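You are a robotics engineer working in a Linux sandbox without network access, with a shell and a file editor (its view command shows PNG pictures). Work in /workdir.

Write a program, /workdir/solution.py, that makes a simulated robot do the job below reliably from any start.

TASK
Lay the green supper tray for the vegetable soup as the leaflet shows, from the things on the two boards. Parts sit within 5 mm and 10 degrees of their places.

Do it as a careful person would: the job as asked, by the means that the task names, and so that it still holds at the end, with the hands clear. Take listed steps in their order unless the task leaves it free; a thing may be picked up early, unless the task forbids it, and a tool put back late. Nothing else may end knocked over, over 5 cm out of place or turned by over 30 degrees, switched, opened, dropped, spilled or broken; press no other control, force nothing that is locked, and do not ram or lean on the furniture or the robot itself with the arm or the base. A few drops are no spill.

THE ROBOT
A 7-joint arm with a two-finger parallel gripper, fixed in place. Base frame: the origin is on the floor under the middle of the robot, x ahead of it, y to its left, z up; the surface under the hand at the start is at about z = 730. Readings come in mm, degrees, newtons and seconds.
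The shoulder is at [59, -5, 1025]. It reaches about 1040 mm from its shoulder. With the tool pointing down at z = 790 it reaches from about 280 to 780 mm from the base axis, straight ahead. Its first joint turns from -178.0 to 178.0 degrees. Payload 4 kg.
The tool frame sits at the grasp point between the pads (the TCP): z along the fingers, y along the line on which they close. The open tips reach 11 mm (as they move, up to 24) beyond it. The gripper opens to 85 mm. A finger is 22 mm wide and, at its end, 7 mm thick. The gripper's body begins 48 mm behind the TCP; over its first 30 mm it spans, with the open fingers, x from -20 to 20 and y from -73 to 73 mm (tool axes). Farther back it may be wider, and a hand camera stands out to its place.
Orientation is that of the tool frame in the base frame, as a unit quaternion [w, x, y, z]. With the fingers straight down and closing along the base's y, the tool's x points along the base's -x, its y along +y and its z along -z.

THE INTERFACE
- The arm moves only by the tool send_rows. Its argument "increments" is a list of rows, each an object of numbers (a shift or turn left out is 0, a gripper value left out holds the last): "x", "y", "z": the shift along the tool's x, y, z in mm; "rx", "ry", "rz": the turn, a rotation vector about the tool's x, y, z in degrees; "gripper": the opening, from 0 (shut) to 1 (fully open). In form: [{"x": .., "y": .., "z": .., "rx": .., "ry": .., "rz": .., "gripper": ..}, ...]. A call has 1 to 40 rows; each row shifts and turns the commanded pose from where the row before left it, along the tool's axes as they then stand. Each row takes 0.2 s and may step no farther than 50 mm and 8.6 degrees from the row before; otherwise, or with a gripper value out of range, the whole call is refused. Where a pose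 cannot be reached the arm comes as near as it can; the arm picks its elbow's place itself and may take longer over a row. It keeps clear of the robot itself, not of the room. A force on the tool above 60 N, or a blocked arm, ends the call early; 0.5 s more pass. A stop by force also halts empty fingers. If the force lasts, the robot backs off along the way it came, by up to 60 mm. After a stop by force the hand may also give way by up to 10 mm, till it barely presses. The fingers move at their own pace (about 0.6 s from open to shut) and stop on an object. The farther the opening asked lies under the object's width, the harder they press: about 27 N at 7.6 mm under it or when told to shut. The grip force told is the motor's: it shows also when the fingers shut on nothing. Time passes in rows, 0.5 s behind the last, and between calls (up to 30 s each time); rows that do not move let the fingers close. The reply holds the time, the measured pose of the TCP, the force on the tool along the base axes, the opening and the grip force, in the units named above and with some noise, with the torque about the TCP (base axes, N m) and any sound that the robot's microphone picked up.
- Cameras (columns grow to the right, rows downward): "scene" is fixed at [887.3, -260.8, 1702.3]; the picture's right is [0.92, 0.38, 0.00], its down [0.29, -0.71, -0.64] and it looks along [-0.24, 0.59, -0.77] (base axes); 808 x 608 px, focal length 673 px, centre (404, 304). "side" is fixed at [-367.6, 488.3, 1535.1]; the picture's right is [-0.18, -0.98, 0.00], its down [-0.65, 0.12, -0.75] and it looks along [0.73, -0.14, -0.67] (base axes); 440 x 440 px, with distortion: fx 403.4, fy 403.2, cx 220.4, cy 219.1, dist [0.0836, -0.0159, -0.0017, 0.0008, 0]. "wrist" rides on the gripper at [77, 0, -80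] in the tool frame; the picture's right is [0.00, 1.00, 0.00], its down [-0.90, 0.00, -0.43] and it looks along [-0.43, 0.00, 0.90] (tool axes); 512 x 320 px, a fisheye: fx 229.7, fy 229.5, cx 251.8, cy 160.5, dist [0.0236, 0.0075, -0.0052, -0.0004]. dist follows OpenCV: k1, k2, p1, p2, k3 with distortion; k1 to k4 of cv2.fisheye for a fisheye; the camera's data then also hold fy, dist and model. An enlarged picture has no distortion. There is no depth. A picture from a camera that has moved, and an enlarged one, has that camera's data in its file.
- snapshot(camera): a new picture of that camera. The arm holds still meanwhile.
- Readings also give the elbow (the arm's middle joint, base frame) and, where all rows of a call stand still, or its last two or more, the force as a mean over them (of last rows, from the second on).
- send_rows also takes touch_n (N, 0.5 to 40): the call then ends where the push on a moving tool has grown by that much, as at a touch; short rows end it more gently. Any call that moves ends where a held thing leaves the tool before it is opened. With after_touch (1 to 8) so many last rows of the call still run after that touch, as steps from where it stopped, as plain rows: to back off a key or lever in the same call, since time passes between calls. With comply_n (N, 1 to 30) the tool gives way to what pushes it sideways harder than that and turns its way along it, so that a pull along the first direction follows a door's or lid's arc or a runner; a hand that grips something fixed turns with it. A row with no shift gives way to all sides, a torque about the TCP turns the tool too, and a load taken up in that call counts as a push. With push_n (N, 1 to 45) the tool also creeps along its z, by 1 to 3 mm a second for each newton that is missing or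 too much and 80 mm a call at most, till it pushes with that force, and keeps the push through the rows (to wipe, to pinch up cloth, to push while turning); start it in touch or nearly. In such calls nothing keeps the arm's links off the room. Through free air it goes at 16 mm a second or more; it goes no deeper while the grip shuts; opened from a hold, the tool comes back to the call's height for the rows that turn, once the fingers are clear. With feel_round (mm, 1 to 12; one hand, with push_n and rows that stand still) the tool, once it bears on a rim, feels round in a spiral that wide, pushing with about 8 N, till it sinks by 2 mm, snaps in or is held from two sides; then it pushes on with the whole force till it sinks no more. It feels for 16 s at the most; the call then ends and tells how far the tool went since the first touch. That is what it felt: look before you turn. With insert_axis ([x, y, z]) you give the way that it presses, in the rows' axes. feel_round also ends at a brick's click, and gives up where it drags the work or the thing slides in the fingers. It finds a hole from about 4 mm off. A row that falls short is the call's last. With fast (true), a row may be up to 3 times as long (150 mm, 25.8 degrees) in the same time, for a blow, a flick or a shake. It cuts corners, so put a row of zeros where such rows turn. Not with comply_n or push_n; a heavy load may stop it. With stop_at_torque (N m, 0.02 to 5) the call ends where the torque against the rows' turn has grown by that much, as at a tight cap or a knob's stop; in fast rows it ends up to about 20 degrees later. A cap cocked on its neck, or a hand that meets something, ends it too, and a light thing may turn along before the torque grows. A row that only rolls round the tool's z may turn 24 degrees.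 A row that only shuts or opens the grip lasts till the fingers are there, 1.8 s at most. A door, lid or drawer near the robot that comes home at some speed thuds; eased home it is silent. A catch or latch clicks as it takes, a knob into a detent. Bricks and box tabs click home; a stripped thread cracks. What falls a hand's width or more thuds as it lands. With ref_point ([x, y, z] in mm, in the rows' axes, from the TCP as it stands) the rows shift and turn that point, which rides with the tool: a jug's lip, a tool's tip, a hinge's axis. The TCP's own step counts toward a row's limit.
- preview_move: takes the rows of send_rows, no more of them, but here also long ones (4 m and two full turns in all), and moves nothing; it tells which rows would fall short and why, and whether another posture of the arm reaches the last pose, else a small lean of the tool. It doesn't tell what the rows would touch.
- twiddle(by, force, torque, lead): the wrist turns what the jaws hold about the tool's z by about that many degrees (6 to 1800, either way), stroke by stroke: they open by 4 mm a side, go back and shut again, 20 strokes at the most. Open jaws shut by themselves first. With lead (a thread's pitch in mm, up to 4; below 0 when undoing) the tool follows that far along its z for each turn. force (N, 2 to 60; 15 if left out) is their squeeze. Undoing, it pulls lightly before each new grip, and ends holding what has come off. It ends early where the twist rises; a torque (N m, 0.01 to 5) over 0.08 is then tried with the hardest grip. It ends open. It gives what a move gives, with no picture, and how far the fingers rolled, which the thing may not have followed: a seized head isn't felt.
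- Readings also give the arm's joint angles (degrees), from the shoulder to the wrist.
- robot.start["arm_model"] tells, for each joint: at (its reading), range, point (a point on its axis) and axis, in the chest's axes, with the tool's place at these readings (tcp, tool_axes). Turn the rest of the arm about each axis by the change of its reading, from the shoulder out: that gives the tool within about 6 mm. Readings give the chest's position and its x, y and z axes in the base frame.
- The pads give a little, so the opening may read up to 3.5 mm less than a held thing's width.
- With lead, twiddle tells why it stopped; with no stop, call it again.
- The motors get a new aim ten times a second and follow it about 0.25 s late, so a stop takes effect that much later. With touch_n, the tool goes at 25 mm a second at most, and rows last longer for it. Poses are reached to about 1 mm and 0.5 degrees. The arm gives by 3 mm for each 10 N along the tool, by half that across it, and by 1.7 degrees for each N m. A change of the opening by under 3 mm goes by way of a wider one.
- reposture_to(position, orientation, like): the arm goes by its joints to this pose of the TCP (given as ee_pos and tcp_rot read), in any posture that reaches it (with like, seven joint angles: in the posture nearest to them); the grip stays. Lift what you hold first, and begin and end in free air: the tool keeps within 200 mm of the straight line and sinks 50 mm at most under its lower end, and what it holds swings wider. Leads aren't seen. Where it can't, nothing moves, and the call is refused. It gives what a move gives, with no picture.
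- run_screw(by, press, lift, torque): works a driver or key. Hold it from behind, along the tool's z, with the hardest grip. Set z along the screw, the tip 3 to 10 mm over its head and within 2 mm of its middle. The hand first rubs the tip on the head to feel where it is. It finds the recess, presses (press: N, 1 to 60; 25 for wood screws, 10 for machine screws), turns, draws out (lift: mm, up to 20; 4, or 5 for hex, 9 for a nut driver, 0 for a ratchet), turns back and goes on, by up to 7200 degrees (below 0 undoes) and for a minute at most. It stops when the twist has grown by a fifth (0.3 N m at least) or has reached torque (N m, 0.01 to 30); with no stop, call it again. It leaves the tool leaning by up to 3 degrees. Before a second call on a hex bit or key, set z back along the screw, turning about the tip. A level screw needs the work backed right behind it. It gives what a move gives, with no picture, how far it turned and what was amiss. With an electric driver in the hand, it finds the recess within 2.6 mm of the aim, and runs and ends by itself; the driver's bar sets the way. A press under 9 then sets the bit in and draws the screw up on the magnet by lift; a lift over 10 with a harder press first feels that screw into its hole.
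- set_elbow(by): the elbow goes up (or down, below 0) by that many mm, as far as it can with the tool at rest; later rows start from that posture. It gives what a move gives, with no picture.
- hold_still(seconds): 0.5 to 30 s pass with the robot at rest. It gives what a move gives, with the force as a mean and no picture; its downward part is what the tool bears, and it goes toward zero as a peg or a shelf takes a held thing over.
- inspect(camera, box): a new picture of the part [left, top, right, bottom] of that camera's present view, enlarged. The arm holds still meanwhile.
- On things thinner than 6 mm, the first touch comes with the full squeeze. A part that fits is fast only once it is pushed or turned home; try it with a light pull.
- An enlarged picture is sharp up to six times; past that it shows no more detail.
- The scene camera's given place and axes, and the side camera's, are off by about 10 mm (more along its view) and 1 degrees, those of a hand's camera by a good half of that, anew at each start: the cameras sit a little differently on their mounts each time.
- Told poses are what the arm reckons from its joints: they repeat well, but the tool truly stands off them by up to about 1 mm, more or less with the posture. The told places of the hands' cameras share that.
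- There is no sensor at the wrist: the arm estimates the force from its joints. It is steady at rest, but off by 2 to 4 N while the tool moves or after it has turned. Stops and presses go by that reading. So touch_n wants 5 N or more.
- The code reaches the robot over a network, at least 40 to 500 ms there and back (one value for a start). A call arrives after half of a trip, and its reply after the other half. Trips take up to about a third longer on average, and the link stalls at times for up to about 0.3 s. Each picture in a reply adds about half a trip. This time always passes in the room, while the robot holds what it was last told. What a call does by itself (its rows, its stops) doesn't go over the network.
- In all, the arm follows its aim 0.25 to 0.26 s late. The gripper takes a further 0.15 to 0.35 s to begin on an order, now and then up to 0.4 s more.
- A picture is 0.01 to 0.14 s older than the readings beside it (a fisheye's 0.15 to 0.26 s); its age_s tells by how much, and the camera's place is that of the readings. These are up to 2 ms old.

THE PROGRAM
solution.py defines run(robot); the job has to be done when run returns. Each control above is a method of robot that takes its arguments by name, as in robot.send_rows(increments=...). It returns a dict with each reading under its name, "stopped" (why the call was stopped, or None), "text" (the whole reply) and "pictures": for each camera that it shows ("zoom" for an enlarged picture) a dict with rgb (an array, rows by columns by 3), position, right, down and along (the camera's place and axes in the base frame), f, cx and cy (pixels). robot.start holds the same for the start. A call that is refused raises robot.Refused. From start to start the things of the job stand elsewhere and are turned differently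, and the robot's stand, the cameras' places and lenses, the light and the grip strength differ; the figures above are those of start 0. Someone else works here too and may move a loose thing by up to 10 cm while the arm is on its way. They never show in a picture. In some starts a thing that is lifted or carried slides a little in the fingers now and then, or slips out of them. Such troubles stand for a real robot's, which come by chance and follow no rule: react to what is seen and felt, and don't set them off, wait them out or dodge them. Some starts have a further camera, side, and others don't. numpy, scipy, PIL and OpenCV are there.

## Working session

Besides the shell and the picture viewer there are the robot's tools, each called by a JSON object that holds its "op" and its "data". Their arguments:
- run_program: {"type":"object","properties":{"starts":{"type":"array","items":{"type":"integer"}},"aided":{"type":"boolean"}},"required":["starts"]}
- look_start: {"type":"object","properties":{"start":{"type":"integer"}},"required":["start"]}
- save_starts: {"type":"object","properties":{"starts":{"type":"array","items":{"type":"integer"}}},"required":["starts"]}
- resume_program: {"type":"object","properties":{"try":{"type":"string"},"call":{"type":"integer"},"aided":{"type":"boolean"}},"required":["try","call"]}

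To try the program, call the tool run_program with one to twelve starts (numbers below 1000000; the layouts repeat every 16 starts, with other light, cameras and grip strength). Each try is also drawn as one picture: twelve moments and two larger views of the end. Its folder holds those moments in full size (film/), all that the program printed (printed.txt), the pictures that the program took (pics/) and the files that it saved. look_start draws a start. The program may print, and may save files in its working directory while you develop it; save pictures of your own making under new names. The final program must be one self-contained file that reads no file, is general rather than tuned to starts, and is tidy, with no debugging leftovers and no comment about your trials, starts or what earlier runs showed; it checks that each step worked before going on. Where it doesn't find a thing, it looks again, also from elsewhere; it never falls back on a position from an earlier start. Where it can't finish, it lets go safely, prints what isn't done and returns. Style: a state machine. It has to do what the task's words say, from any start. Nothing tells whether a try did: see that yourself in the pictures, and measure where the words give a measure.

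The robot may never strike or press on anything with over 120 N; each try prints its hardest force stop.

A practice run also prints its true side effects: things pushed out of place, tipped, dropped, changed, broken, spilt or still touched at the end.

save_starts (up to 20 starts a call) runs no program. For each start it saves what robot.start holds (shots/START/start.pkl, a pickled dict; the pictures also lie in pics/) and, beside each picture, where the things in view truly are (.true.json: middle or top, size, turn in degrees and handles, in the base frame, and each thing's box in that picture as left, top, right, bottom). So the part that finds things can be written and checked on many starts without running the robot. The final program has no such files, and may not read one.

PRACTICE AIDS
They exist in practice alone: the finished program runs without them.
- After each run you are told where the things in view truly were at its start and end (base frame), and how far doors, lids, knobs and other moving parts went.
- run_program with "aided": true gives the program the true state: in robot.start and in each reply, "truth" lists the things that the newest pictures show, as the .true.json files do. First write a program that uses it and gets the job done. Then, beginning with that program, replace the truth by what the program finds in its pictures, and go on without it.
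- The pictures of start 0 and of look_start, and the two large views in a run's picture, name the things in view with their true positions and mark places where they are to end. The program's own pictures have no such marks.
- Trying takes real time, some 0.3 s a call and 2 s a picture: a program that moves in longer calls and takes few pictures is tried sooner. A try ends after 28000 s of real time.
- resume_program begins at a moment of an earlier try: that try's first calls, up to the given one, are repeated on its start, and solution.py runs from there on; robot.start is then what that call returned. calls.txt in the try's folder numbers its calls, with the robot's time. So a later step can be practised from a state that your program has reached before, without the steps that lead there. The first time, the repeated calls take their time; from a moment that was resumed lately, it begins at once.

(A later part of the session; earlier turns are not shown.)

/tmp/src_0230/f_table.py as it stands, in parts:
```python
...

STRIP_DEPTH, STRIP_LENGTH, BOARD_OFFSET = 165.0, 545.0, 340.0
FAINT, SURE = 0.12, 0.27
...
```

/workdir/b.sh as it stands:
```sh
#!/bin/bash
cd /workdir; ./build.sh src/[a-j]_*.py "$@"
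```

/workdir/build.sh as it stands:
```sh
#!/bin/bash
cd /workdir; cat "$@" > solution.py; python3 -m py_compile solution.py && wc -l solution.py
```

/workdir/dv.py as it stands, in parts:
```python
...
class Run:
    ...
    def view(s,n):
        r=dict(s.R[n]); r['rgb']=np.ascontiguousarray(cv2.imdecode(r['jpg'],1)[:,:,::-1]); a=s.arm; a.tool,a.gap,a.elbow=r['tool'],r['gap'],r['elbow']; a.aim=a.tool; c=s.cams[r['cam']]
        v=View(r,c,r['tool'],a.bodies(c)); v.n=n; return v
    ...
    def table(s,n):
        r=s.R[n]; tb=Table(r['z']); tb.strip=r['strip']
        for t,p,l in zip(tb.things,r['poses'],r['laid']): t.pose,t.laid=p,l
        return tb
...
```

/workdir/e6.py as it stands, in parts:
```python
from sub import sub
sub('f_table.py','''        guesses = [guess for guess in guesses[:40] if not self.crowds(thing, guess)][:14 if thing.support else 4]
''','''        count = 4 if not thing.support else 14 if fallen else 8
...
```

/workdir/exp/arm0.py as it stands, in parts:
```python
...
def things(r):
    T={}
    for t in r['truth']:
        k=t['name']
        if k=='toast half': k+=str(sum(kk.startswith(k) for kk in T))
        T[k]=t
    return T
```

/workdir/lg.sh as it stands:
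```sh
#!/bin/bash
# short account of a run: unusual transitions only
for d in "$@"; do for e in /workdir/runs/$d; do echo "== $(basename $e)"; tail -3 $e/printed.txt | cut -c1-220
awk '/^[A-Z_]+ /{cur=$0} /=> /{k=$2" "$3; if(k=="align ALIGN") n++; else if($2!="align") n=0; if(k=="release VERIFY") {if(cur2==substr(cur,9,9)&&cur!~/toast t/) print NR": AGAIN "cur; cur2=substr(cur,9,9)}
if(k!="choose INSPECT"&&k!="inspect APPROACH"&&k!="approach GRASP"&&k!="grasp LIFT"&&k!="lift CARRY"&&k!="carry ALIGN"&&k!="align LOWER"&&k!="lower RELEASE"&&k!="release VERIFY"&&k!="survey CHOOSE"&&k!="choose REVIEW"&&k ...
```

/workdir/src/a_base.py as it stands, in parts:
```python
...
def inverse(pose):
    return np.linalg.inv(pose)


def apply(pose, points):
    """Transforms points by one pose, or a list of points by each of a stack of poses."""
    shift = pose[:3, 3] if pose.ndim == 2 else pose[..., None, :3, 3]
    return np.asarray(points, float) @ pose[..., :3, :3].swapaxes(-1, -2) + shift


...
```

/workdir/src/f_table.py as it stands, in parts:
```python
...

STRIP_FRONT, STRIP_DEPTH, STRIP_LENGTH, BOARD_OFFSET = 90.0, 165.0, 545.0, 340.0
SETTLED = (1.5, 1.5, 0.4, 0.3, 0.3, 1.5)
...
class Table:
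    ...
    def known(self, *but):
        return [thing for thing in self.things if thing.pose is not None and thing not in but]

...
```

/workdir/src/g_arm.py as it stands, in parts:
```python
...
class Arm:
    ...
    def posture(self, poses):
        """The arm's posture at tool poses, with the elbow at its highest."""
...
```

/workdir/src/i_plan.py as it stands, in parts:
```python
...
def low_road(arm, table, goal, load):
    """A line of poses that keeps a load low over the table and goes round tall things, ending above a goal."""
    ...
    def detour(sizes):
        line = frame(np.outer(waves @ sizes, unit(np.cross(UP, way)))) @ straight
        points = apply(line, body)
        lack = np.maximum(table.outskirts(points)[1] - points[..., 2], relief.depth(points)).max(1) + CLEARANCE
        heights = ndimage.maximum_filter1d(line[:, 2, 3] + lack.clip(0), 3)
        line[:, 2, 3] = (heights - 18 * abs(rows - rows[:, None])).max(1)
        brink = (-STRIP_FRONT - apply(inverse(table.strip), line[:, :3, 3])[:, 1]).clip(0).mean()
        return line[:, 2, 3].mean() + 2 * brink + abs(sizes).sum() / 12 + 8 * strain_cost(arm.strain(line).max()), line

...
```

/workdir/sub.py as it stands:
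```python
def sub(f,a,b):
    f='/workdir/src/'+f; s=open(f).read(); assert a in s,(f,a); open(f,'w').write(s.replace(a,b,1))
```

View /workdir/runs/018_start44/film.png

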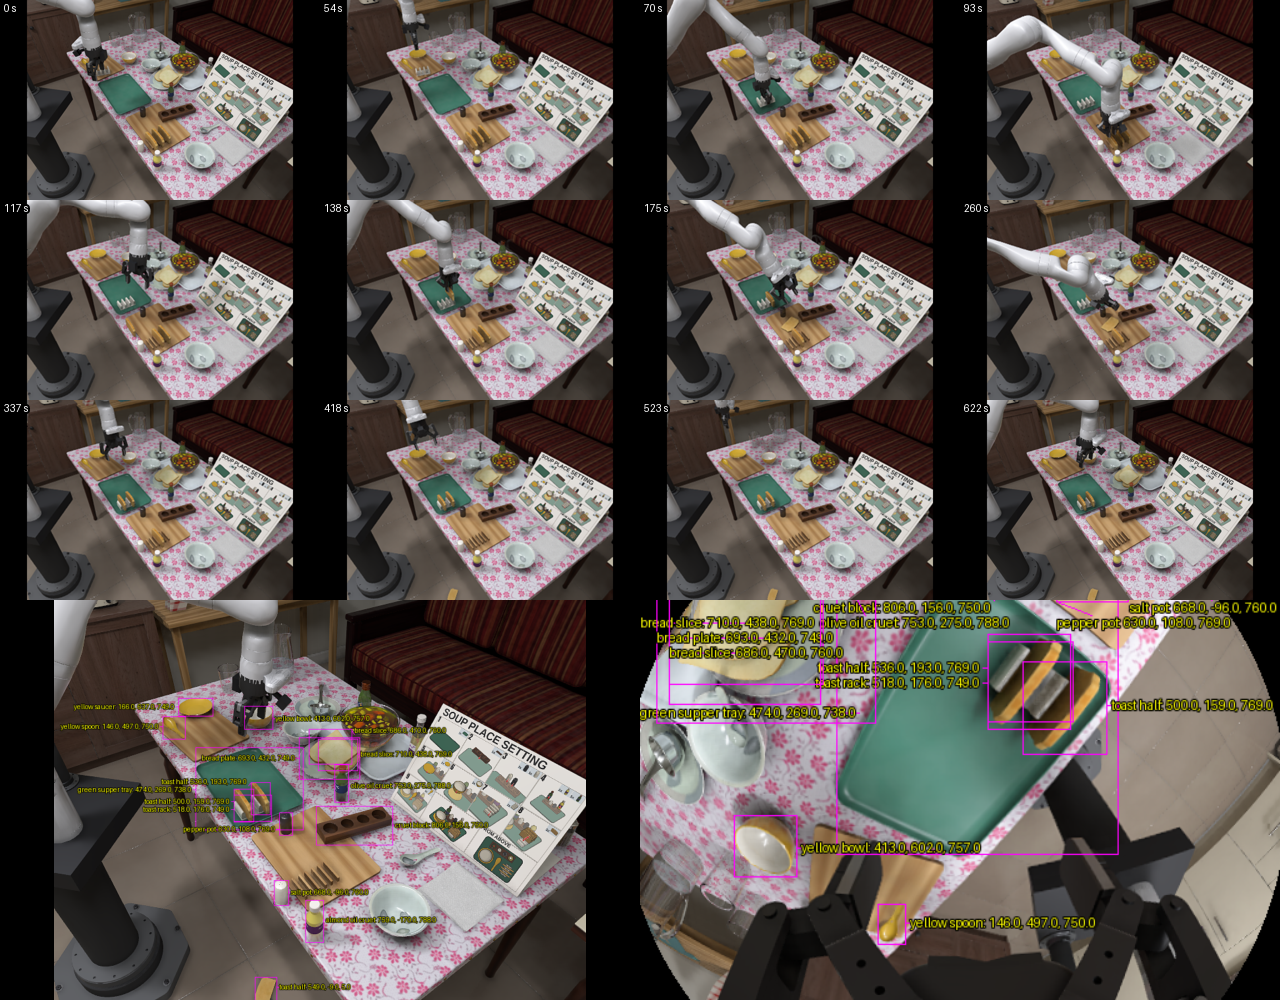

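```bash
cd /workdir && cat > ed.py <<'EOF'
from sub import sub
sub('i_plan.py','''        brink = (-STRIP_FRONT - apply(inverse(table.strip), line[:, :3, 3])[:, 1]).clip(0).mean()
        return line[:, 2, 3].mean() + 2 * brink + abs''','''        brink = np.mean((-apply(inverse(table.strip), line[:, :3, 3])[:, 1]).clip(0) ** 2) / 130
        return line[:, 2, 3].mean() + brink + abs''')
sub('f_table.py','STRIP_FRONT, STRIP_DEPTH, STRIP_LENGTH, BOARD_OFFSET = 90.0, 165.0','STRIP_DEPTH, STRIP_LENGTH, BOARD_OFFSET = 165.0')
EOF
python3 ed.py; cat plan1.py | head -40; cat > t4.py <<'EOF'
# plot carry routes of stored runs with the present planner
from dv import *
ims=[]
for d in sys.argv[1:]:
    r=Run(d); im=np.full((450,1200,3),255,np.uint8); px=lambda p:(int(600+p[0]),int(250-p[1]))
    tb=r.table([i for i,x in enumerate(r.R) if x['state']=='inspect'][0]); S=inverse(tb.strip)
    for t in tb.known():
        h=apply(S@t.pose,t.solid.vertices)[:,:2]; cv2.polylines(im,[np.array([px(p) for p in h[ConvexHull(h).vertices]])],True,(150,150,150))
    seen=set()
    for n,x in enumerate(r.R):
        if x['state']=='lift' and x['part'] not in seen and x['held'] is not None:
            seen.add(x['part']); tb=r.table(n); p=tb.things[x['part']]; r.view(n); arm=r.arm
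            m=next((y for y in r.R[n:] if y['state']=='align'),None)
            if m is None: continue
            arm.roll=float(arm.posture(arm.tool).roll); line=low_road(arm,tb,m['tool'],p); c=apply(S@line@x['held'],np.array([p.solid.centre]))[:,0]
            low=(apply(line@x['held'],p.solid.vertices)[...,2].min(1)-tb.z)
            for a,b,h in zip(c,c[1:],low): cv2.line(im,px(a),px(b),(255,0,0) if h>100 else (255,160,0) if h>65 else (0,150,0),2)
    ims.append(im)
cv2.imwrite('viz/t.png',np.vstack([np.hstack(ims[i:i+2]) for i in range(0,len(ims),2)])[::,::,::-1])
EOF
python3 t4.py 015_start33 015_start34 015_start35 015_start37 015_start38 015_start40
```

```text
from off import *
def world(s):
    arm=Arm(FakeRobot(TR.start(s%16))); tb=Table(730.); P=pickle.load(open(f'/tmp/poses{s}.pkl','rb'))
    T=TR.truth(s%16); F=flat(*T['green supper tray']['centre'][:2],730,T['green supper tray']['yaw'])
    for t,p in zip(tb.things,P): t.pose=t.nearest_turn(p,F)
    left,right=sorted(tb.boards,key=lambda b:apply(inverse(F),b.centre)[0]); right.solid=board_solid(BOARD_SLOTS)
    tb.strip=flat(*((left.centre+tb.tray.centre+right.centre)/3)[:2],730,bearing(right.centre-left.centre))
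    return arm,tb
if __name__=='__main__':
  out={}
  for s in map(int,sys.argv[1:]):
    arm,tb=world(s); t0=time.time()
    for k,p in enumerate(tb.parts):
        pl=choose_grip(arm,tb,p,[]); A=p.pose@pl.grip.pose; B=p.goal@pl.turn@pl.grip.hanging
        arm.aim=arm.tool=raised(A,p.sunk+CLEARANCE); arm.gap=pl.grip.width; arm.roll=arm.posture(A).roll; p.pose=arm.tool@inverse(pl.grip.hanging)
        R=np.array(route(arm,tb,raised(B,p.sunk+HOVER),p)); h=(R@inverse(pl.grip.hanging))[:,2,3]-730
        out.setdefault((k,p.name),[]).append(f"{pl.cost:.1f} L{180-tilt_of(A):.0f} s{arm.strain(R).max():.1f} h{h.max():.0f}/{h.mean():.0f}")
        p.pose=p.goal; p.laid=True
  out[(0,'time')]=[f'{time.time()-t0:.0f}']
  for k in out: print(k[1][:6].ljust(6),'|'.join(x.ljust(20) for x in out[k]))
```

View /workdir/viz/t.png

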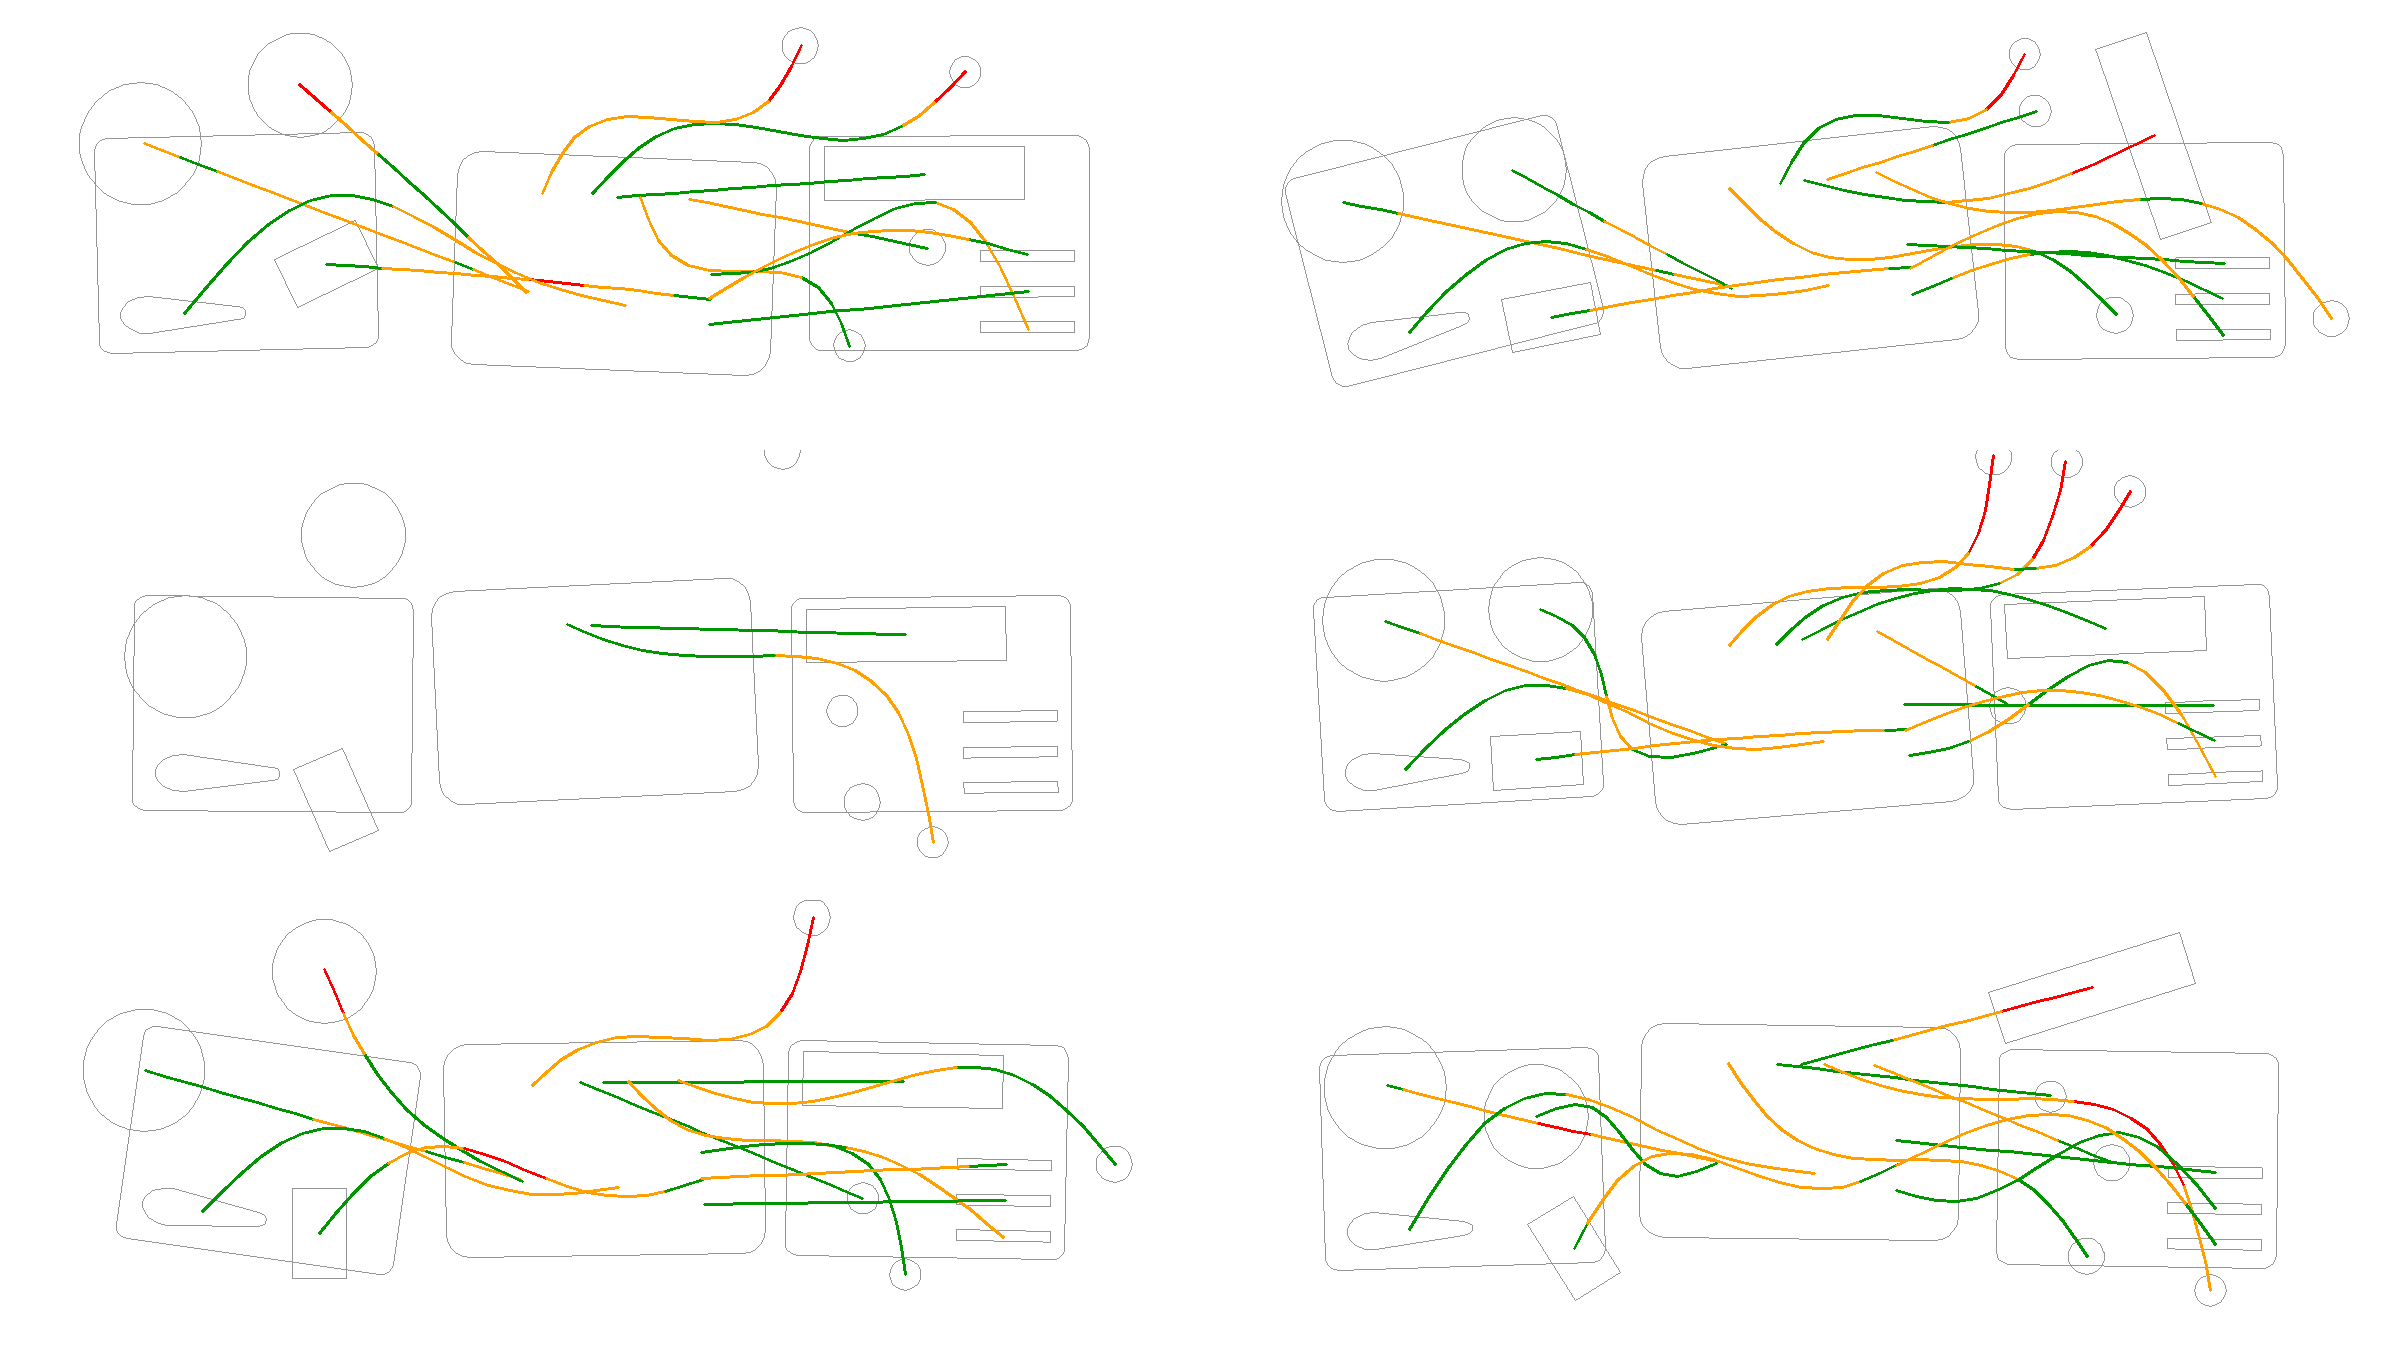

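```bash
cd /workdir && tail -3 runs/015_start35/printed.txt | cut -c1-200; ./b.sh exp/devtail.py
```

```text
Not done, as the pepper pot was not found: pepper pot, olive oil cruet, almond oil cruet, saucer, bowl, toast rack, toast, toast, toast, spoon.
real 441 {'survey': 1, 'inspect': 9, 'grasp': 2, 'release': 2, 'search': 6}
1836 solution.py
```

{"op": "run_program", "data": {"starts": [51,45,46,47]}}

```text
start 51: the program ran to its end; ended at 618 s after 415 calls; force stops 0; side effects: none; picture: runs/019_start51/film.png
truly, at the start (base frame, mm): green supper tray middle [453.0, 407.0, 738.0], turned -43.0 degrees; cruet block middle [712.0, 224.0, 752.0], turned -45.0 degrees; olive oil cruet middle [561.0, 139.0, 797.0], turned -157.0 degrees; salt pot middle [582.0, 60.0, 760.0], turned -179.0 degrees; pepper pot middle [612.0, 217.0, 769.0], turned -75.0 degrees; almond oil cruet middle [757.0, 442.0, 788.0], turned 148.0 degrees; yellow saucer middle [192.0, 725.0, 749.0], turned -159.0 degrees; yellow bowl middle [396.0, 690.0, 757.0], turned -46.0 degrees; toast rack middle [195.0, 517.0, 754.0], turned -22.0 degrees; toast half middle [675.0, 42.0, 768.0], turned -45.0 degrees; toast half middle [701.0, 67.0, 768.0], turned -45.0 degrees; toast half middle [726.0, 93.0, 768.0], turned -45.0 degrees; yellow spoon middle [130.0, 620.0, 750.0], turned -46.0 degrees; beech board middle [680.0, 157.0, 742.0], turned -45.0 degrees
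truly, at the end (base frame, mm): green supper tray middle [453.0, 407.0, 738.0], turned -43.0 degrees; cruet block middle [499.0, 457.0, 747.0], turned -43.0 degrees; olive oil cruet middle [445.0, 507.0, 798.0], turned -123.0 degrees; salt pot middle [482.0, 473.0, 770.0], turned -136.0 degrees; pepper pot middle [516.0, 441.0, 770.0], turned -52.0 degrees; almond oil cruet middle [554.0, 407.0, 798.0], turned -169.0 degrees; yellow saucer middle [370.0, 441.0, 744.0], turned -155.0 degrees; yellow bowl middle [370.0, 440.0, 765.0], turned -80.0 degrees; toast rack middle [504.0, 318.0, 749.0], turned -43.0 degrees; toast half middle [520.0, 337.0, 769.0], turned -43.0 degrees; toast half middle [502.0, 319.0, 769.0], turned -43.0 degrees; toast half middle [485.0, 300.0, 769.0], turned -43.0 degrees; yellow spoon middle [437.0, 371.0, 745.0], turned -133.0 degrees; bread slice middle [675.0, 544.0, 769.0]; bread plate middle [657.0, 538.0, 749.0], turned -45.0 degrees; soup spoon middle [567.0, 628.0, 768.0], turned -48.0 degrees
The tray is laid.
real 765 {'survey': 1, 'inspect': 12, 'grasp': 12, 'release': 12, 'review': 1}

start 45: the program ran to its end; ended at 631 s after 510 calls; force stops 0; side effects: none; picture: runs/019_start45/film.png
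truly, at the start (base frame, mm): green supper tray middle [518.0, -101.0, 738.0], turned -90.0 degrees; cruet block middle [612.0, -395.0, 752.0], turned -90.0 degrees; olive oil cruet middle [546.0, -325.0, 797.0], turned 50.0 degrees; salt pot middle [516.0, -603.0, 761.0], turned 164.0 degrees; pepper pot middle [457.0, -301.0, 769.0], turned 152.0 degrees; almond oil cruet middle [455.0, -410.0, 797.0], turned -9.0 degrees; yellow saucer middle [616.0, 373.0, 747.0], turned -172.0 degrees; yellow bowl middle [678.0, 170.0, 762.0], turned -76.0 degrees; toast rack middle [547.0, 226.0, 754.0], turned -2.0 degrees; toast half middle [457.0, -498.0, 768.0], turned -90.0 degrees; toast half middle [493.0, -498.0, 768.0], turned -90.0 degrees; toast half middle [529.0, -498.0, 768.0], turned -90.0 degrees; yellow spoon middle [483.0, 287.0, 750.0], turned -92.0 degrees; beech board middle [542.0, -420.0, 742.0], turned -90.0 degrees
truly, at the end (base frame, mm): green supper tray middle [518.0, -101.0, 738.0], turned -90.0 degrees; cruet block middle [586.0, -101.0, 747.0], turned -90.0 degrees; olive oil cruet middle [586.0, -28.0, 798.0], turned 81.0 degrees; salt pot middle [585.0, -77.0, 770.0], turned -166.0 degrees; pepper pot middle [586.0, -125.0, 770.0], turned 171.0 degrees; almond oil cruet middle [586.0, -175.0, 798.0], turned 22.0 degrees; yellow saucer middle [488.0, -19.0, 744.0], turned -171.0 degrees; yellow bowl middle [488.0, -19.0, 765.0], turned -136.0 degrees; toast rack middle [485.0, -199.0, 749.0], turned -90.0 degrees; toast half middle [459.0, -199.0, 769.0], turned -90.0 degrees; toast half middle [485.0, -199.0, 769.0], turned -90.0 degrees; toast half middle [510.0, -199.0, 769.0], turned -90.0 degrees; yellow spoon middle [481.0,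 -114.0, 745.0], turned 180.0 degrees; bread slice middle [811.0, -143.0, 769.0]; bread plate middle [795.0, -135.0, 749.0], turned -90.0 degrees; bread slice middle [818.0, -103.0, 760.0]
The tray is laid.
real 870 {'survey': 1, 'inspect': 14, 'grasp': 14, 'release': 14, 'review': 1}

start 46: the program ran to its end; ended at 548 s after 415 calls; force stops 0; side effects: none; picture: runs/019_start46/film.png
truly, at the start (base frame, mm): green supper tray middle [513.0, 172.0, 738.0], turned -44.0 degrees; cruet block middle [828.0, -31.0, 752.0], turned 115.0 degrees; olive oil cruet middle [715.0, -67.0, 797.0], turned 115.0 degrees; salt pot middle [605.0, -55.0, 769.0], turned 109.0 degrees; pepper pot middle [766.0, -252.0, 760.0], turned 55.0 degrees; almond oil cruet middle [634.0, -116.0, 788.0], turned -105.0 degrees; yellow saucer middle [300.0, 543.0, 748.0], turned 180.0 degrees; yellow bowl middle [361.0, 374.0, 766.0], turned -47.0 degrees; toast rack middle [294.0, 291.0, 754.0], turned -132.0 degrees; toast half middle [746.0, -170.0, 768.0], turned -45.0 degrees; toast half middle [772.0, -145.0, 768.0], turned -45.0 degrees; toast half middle [797.0, -119.0, 768.0], turned -45.0 degrees; yellow spoon middle [191.0, 394.0, 750.0], turned -47.0 degrees; beech board middle [281.0, 401.0, 734.0], turned -47.0 degrees
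truly, at the end (base frame, mm): green supper tray middle [513.0, 172.0, 738.0], turned -44.0 degrees; cruet block middle [561.0, 221.0, 747.0], turned 136.0 degrees; olive oil cruet middle [509.0, 271.0, 798.0], turned 145.0 degrees; salt pot middle [544.0, 237.0, 770.0], turned 139.0 degrees; pepper pot middle [578.0, 203.0, 770.0], turned 126.0 degrees; almond oil cruet middle [613.0, 169.0, 798.0], turned -75.0 degrees; yellow saucer middle [432.0, 208.0, 744.0], turned 171.0 degrees; yellow bowl middle [433.0, 209.0, 765.0], turned -78.0 degrees; toast rack middle [561.0, 82.0, 749.0], turned 136.0 degrees; toast half middle [561.0, 82.0, 769.0], turned -44.0 degrees; toast half middle [578.0, 101.0, 769.0], turned -44.0 degrees; toast half middle [544.0, 64.0, 769.0], turned -44.0 degrees; yellow spoon middle [497.0, 136.0, 745.0], turned -134.0 degrees; bread slice middle [746.0, 332.0, 769.0]; bread plate middle [728.0, 326.0, 749.0], turned -45.0 degrees; bread slice middle [722.0, 364.0, 760.0]
The tray is laid.
real 702 {'survey': 1, 'inspect': 12, 'grasp': 12, 'release': 12, 'review': 1}

start 47: the program ran to its end; ended at 579 s after 423 calls; force stops 0; side effects: none; picture: runs/019_start47/film.png
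truly, at the start (base frame, mm): green supper tray middle [374.0, 350.0, 738.0], turned -45.0 degrees; cruet block middle [641.0, 153.0, 752.0], turned -45.0 degrees; olive oil cruet middle [533.0, 144.0, 797.0], turned -160.0 degrees; salt pot middle [661.0, 288.0, 760.0], turned 113.0 degrees; pepper pot middle [498.0, 52.0, 769.0], turned 164.0 degrees; almond oil cruet middle [708.0, -75.0, 788.0], turned 122.0 degrees; yellow saucer middle [127.0, 678.0, 749.0], turned -48.0 degrees; yellow bowl middle [264.0, 591.0, 766.0], turned -117.0 degrees; toast rack middle [146.0, 498.0, 754.0], turned 42.0 degrees; toast half middle [605.0, -29.0, 768.0], turned -45.0 degrees; toast half middle [630.0, -4.0, 768.0], turned -45.0 degrees; toast half middle [655.0, 22.0, 768.0], turned -45.0 degrees; yellow spoon middle [57.0, 594.0, 750.0], turned -48.0 degrees; bread slice middle [604.0, 473.0, 769.0]; bread plate middle [587.0, 467.0, 749.0], turned -45.0 degrees; bread slice middle [581.0, 505.0, 760.0]
truly, at the end (base frame, mm): green supper tray middle [374.0, 350.0, 738.0], turned -45.0 degrees; cruet block middle [421.0, 399.0, 747.0], turned -45.0 degrees; olive oil cruet middle [369.0, 451.0, 798.0], turned -117.0 degrees; salt pot middle [404.0, 416.0, 770.0], turned 157.0 degrees; pepper pot middle [439.0, 382.0, 770.0], turned -143.0 degrees; almond oil cruet middle [473.0, 348.0, 798.0], turned 175.0 degrees; yellow saucer middle [294.0, 387.0, 744.0], turned -35.0 degrees; yellow bowl middle [295.0, 386.0, 765.0], turned -133.0 degrees; toast rack middle [422.0, 259.0, 749.0], turned -45.0 degrees; toast half middle [438.0, 278.0, 769.0], turned -45.0 degrees; toast half middle [403.0, 242.0, 769.0], turned -45.0 degrees; toast half middle [421.0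, 260.0, 769.0], turned -45.0 degrees; yellow spoon middle [357.0, 314.0, 745.0], turned -135.0 degrees; soup spoon middle [497.0, 557.0, 768.0], turned -48.0 degrees; bread slice middle [604.0, 473.0, 769.0]; bread plate middle [587.0, 467.0, 749.0], turned -45.0 degrees
The tray is laid.
real 733 {'survey': 1, 'inspect': 12, 'grasp': 12, 'release': 12, 'review': 1}
```

```bash
cd /workdir && cat > meas.py <<'EOF'
# lines: start | tray x y yaw | block x y yaw | olive | salt | pepper | almond | saucer | bowl | rack x y yaw | toast x y yaw (x3) | spoon x y yaw
import sys,numpy as np
G=[('block',0,67,0,180),('oli',-73,67),('salt',-24,67),('pep',24,67),('alm',73,67),('sau',-83,-31),('bowl',-83,-31),('rack',98,-31,0,180),('t',98,None,0,180),('t',98,None,0,180),('t',98,None,0,180),('spoon',13.3,-39.3,-90,360)]
for line in open('ends.txt').read().strip().split('\n')[-int(sys.argv[1]):]:
    c=[list(map(float,f.split())) for f in line.split('|')]; x,y,a=c[1]; r=np.radians(a); R=np.array([[np.cos(r),np.sin(r)],[-np.sin(r),np.cos(r)]]); out=[]; w=0; wa=0
    for g,v in zip(G,c[2:]):
        p=R@(np.array(v[:2])-(x,y)); gy=g[2] if g[2] is not None else -31+25.5*round((p[1]+31)/25.5); e=p-(g[1],gy); w=max(w,np.hypot(*e))
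        if len(g)>3: wa=max(wa,abs((v[2]-a-g[3]+g[4]/2)%g[4]-g[4]/2))
        out.append(f'{g[0]} {e[0]:.1f},{e[1]:.1f}')
    print(int(c[0][0]),f'worst {w:.1f} mm {wa:.0f} deg |',' '.join(out))
EOF
cat > ends.txt <<'EOF'
51|453 407 -43|499 457 -43|445 507|482 473|516 441|554 407|370 441|370 440|504 318 -43|520 337 -43|502 319 -43|485 300 -43|437 371 -133
45|518 -101 -90|586 -101 -90|586 -28|585 -77|586 -125|586 -175|488 -19|488 -19|485 -199 -90|459 -199 -90|485 -199 -90|510 -199 -90|481 -114 180
46|513 172 -44|561 221 136|509 271|544 237|578 203|613 169|432 208|433 209|561 82 136|561 82 -44|578 101 -44|544 64 -44|497 136 -134
47|374 350 -45|421 399 -45|369 451|404 416|439 382|473 348|294 387|295 386|422 259 -45|438 278 -45|403 242 -45|421 260 -45|357 314 -135
EOF
python3 meas.py 4; ./lg.sh '019_*'; ls runs/019_start45/film viz
```

```text
51 worst 2.1 mm 0 deg | block -0.5,0.9 oli -1.1,0.7 salt 0.2,1.0 pep -1.1,0.8 alm 0.9,1.9 sau -0.9,-0.7 bowl -0.2,-1.5 rack -0.0,0.7 t -1.3,-0.0 t -2.1,0.1 t -1.6,0.1 spoon -0.4,2.1
45 worst 2.5 mm 0 deg | block 0.0,1.0 oli 0.0,1.0 salt 0.0,0.0 pep 0.0,1.0 alm 1.0,1.0 sau 1.0,1.0 bowl 1.0,1.0 rack 0.0,-2.0 t 0.0,-2.5 t 0.0,-2.0 t 0.0,-2.5 spoon -0.3,2.3
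46 worst 2.3 mm 0 deg | block 0.5,1.6 oli 1.4,1.4 salt 1.1,1.3 pep 1.2,0.5 alm 1.0,0.3 sau -0.3,0.6 bowl -0.2,2.0 rack -1.0,-0.4 t -1.0,-0.4 t -1.9,-0.4 t -0.7,0.3 spoon 0.2,2.3
47 worst 2.2 mm 0 deg | block -1.4,0.9 oli -2.0,0.9 salt -1.5,0.9 pep -0.7,1.6 alm -1.6,1.6 sau 0.3,0.6 bowl 1.7,0.6 rack 0.3,0.6 t -1.8,-0.2 t -1.1,0.6 t -1.1,0.6 spoon 0.1,1.8
== 019_start45
The tray is laid.
real 870 {'survey': 1, 'inspect': 14, 'grasp': 14, 'release': 14, 'review': 1}
1401: REVIEW spoon t614.4 => review END cpu 12.4 [1.2 1. ] [1.5 0.4] [0.8 0.3] [0.5 0.3] [0.3 0.3] [2.2 0.6] [0.9 0.3] [1.6 1.3] [3.  0.4] [3.  0.5] [2.1 0.7] [1.3 0.5] 
== 019_start46
The tray is laid.
real 702 {'survey': 1, 'inspect': 12, 'grasp': 12, 'release': 12, 'review': 1}
1124: REVIEW spoon t533.2 => review END cpu 7.5 [1.3 0.2] [0.2 0.3] [0.5 0.3] [1.  0.3] [0.7 0.2] [1.  0.3] [0.8 0.1] [0.8 0.2] [1.1 0.6] [0.4 0.4] [0.3 0.4] [1.6 0.5] 
== 019_start47
The tray is laid.
real 733 {'survey': 1, 'inspect': 12, 'grasp': 12, 'release': 12, 'review': 1}
1150: REVIEW spoon t562.1 => review END cpu 8.5 [1.6 0.7] [0.5 0.4] [1.1 0.3] [0.9 0.3] [0.4 0.4] [0.8 0.4] [1.  0.1] [0.9 0.2] [1.3 0.5] [0.4 0.6] [0.3 0.3] [0.9 0.2] 
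== 019_start51
The tray is laid.
real 765 {'survey': 1, 'inspect': 12, 'grasp': 12, 'release': 12, 'review': 1}
1137: REVIEW spoon t598.1 => review END cpu 12.6 [1.2 0.3] [0.5 0.3] [1.4 0.4] [0.7 0.2] [0.7 0.2] [1.3 0.3] [1.1 0.1] [0.6 0.4] [0.5 0.3] [1.4 0.2] [2.  0.1] [1.6 0.2] 
runs/019_start45/film:
00_0s.png
01_26s.png
02_79s.png
03_102s.png
04_132s.png
05_164s.png
06_206s.png
07_259s.png
08_323s.png
09_400s.png
10_494s.png
11_631s.png

viz:
a.png
b.png
c.png
leaf.png
plan.png
plan_raw.png
sc0.png
sc1.png
sc2.png
sc3.png
t.png
w.png
```

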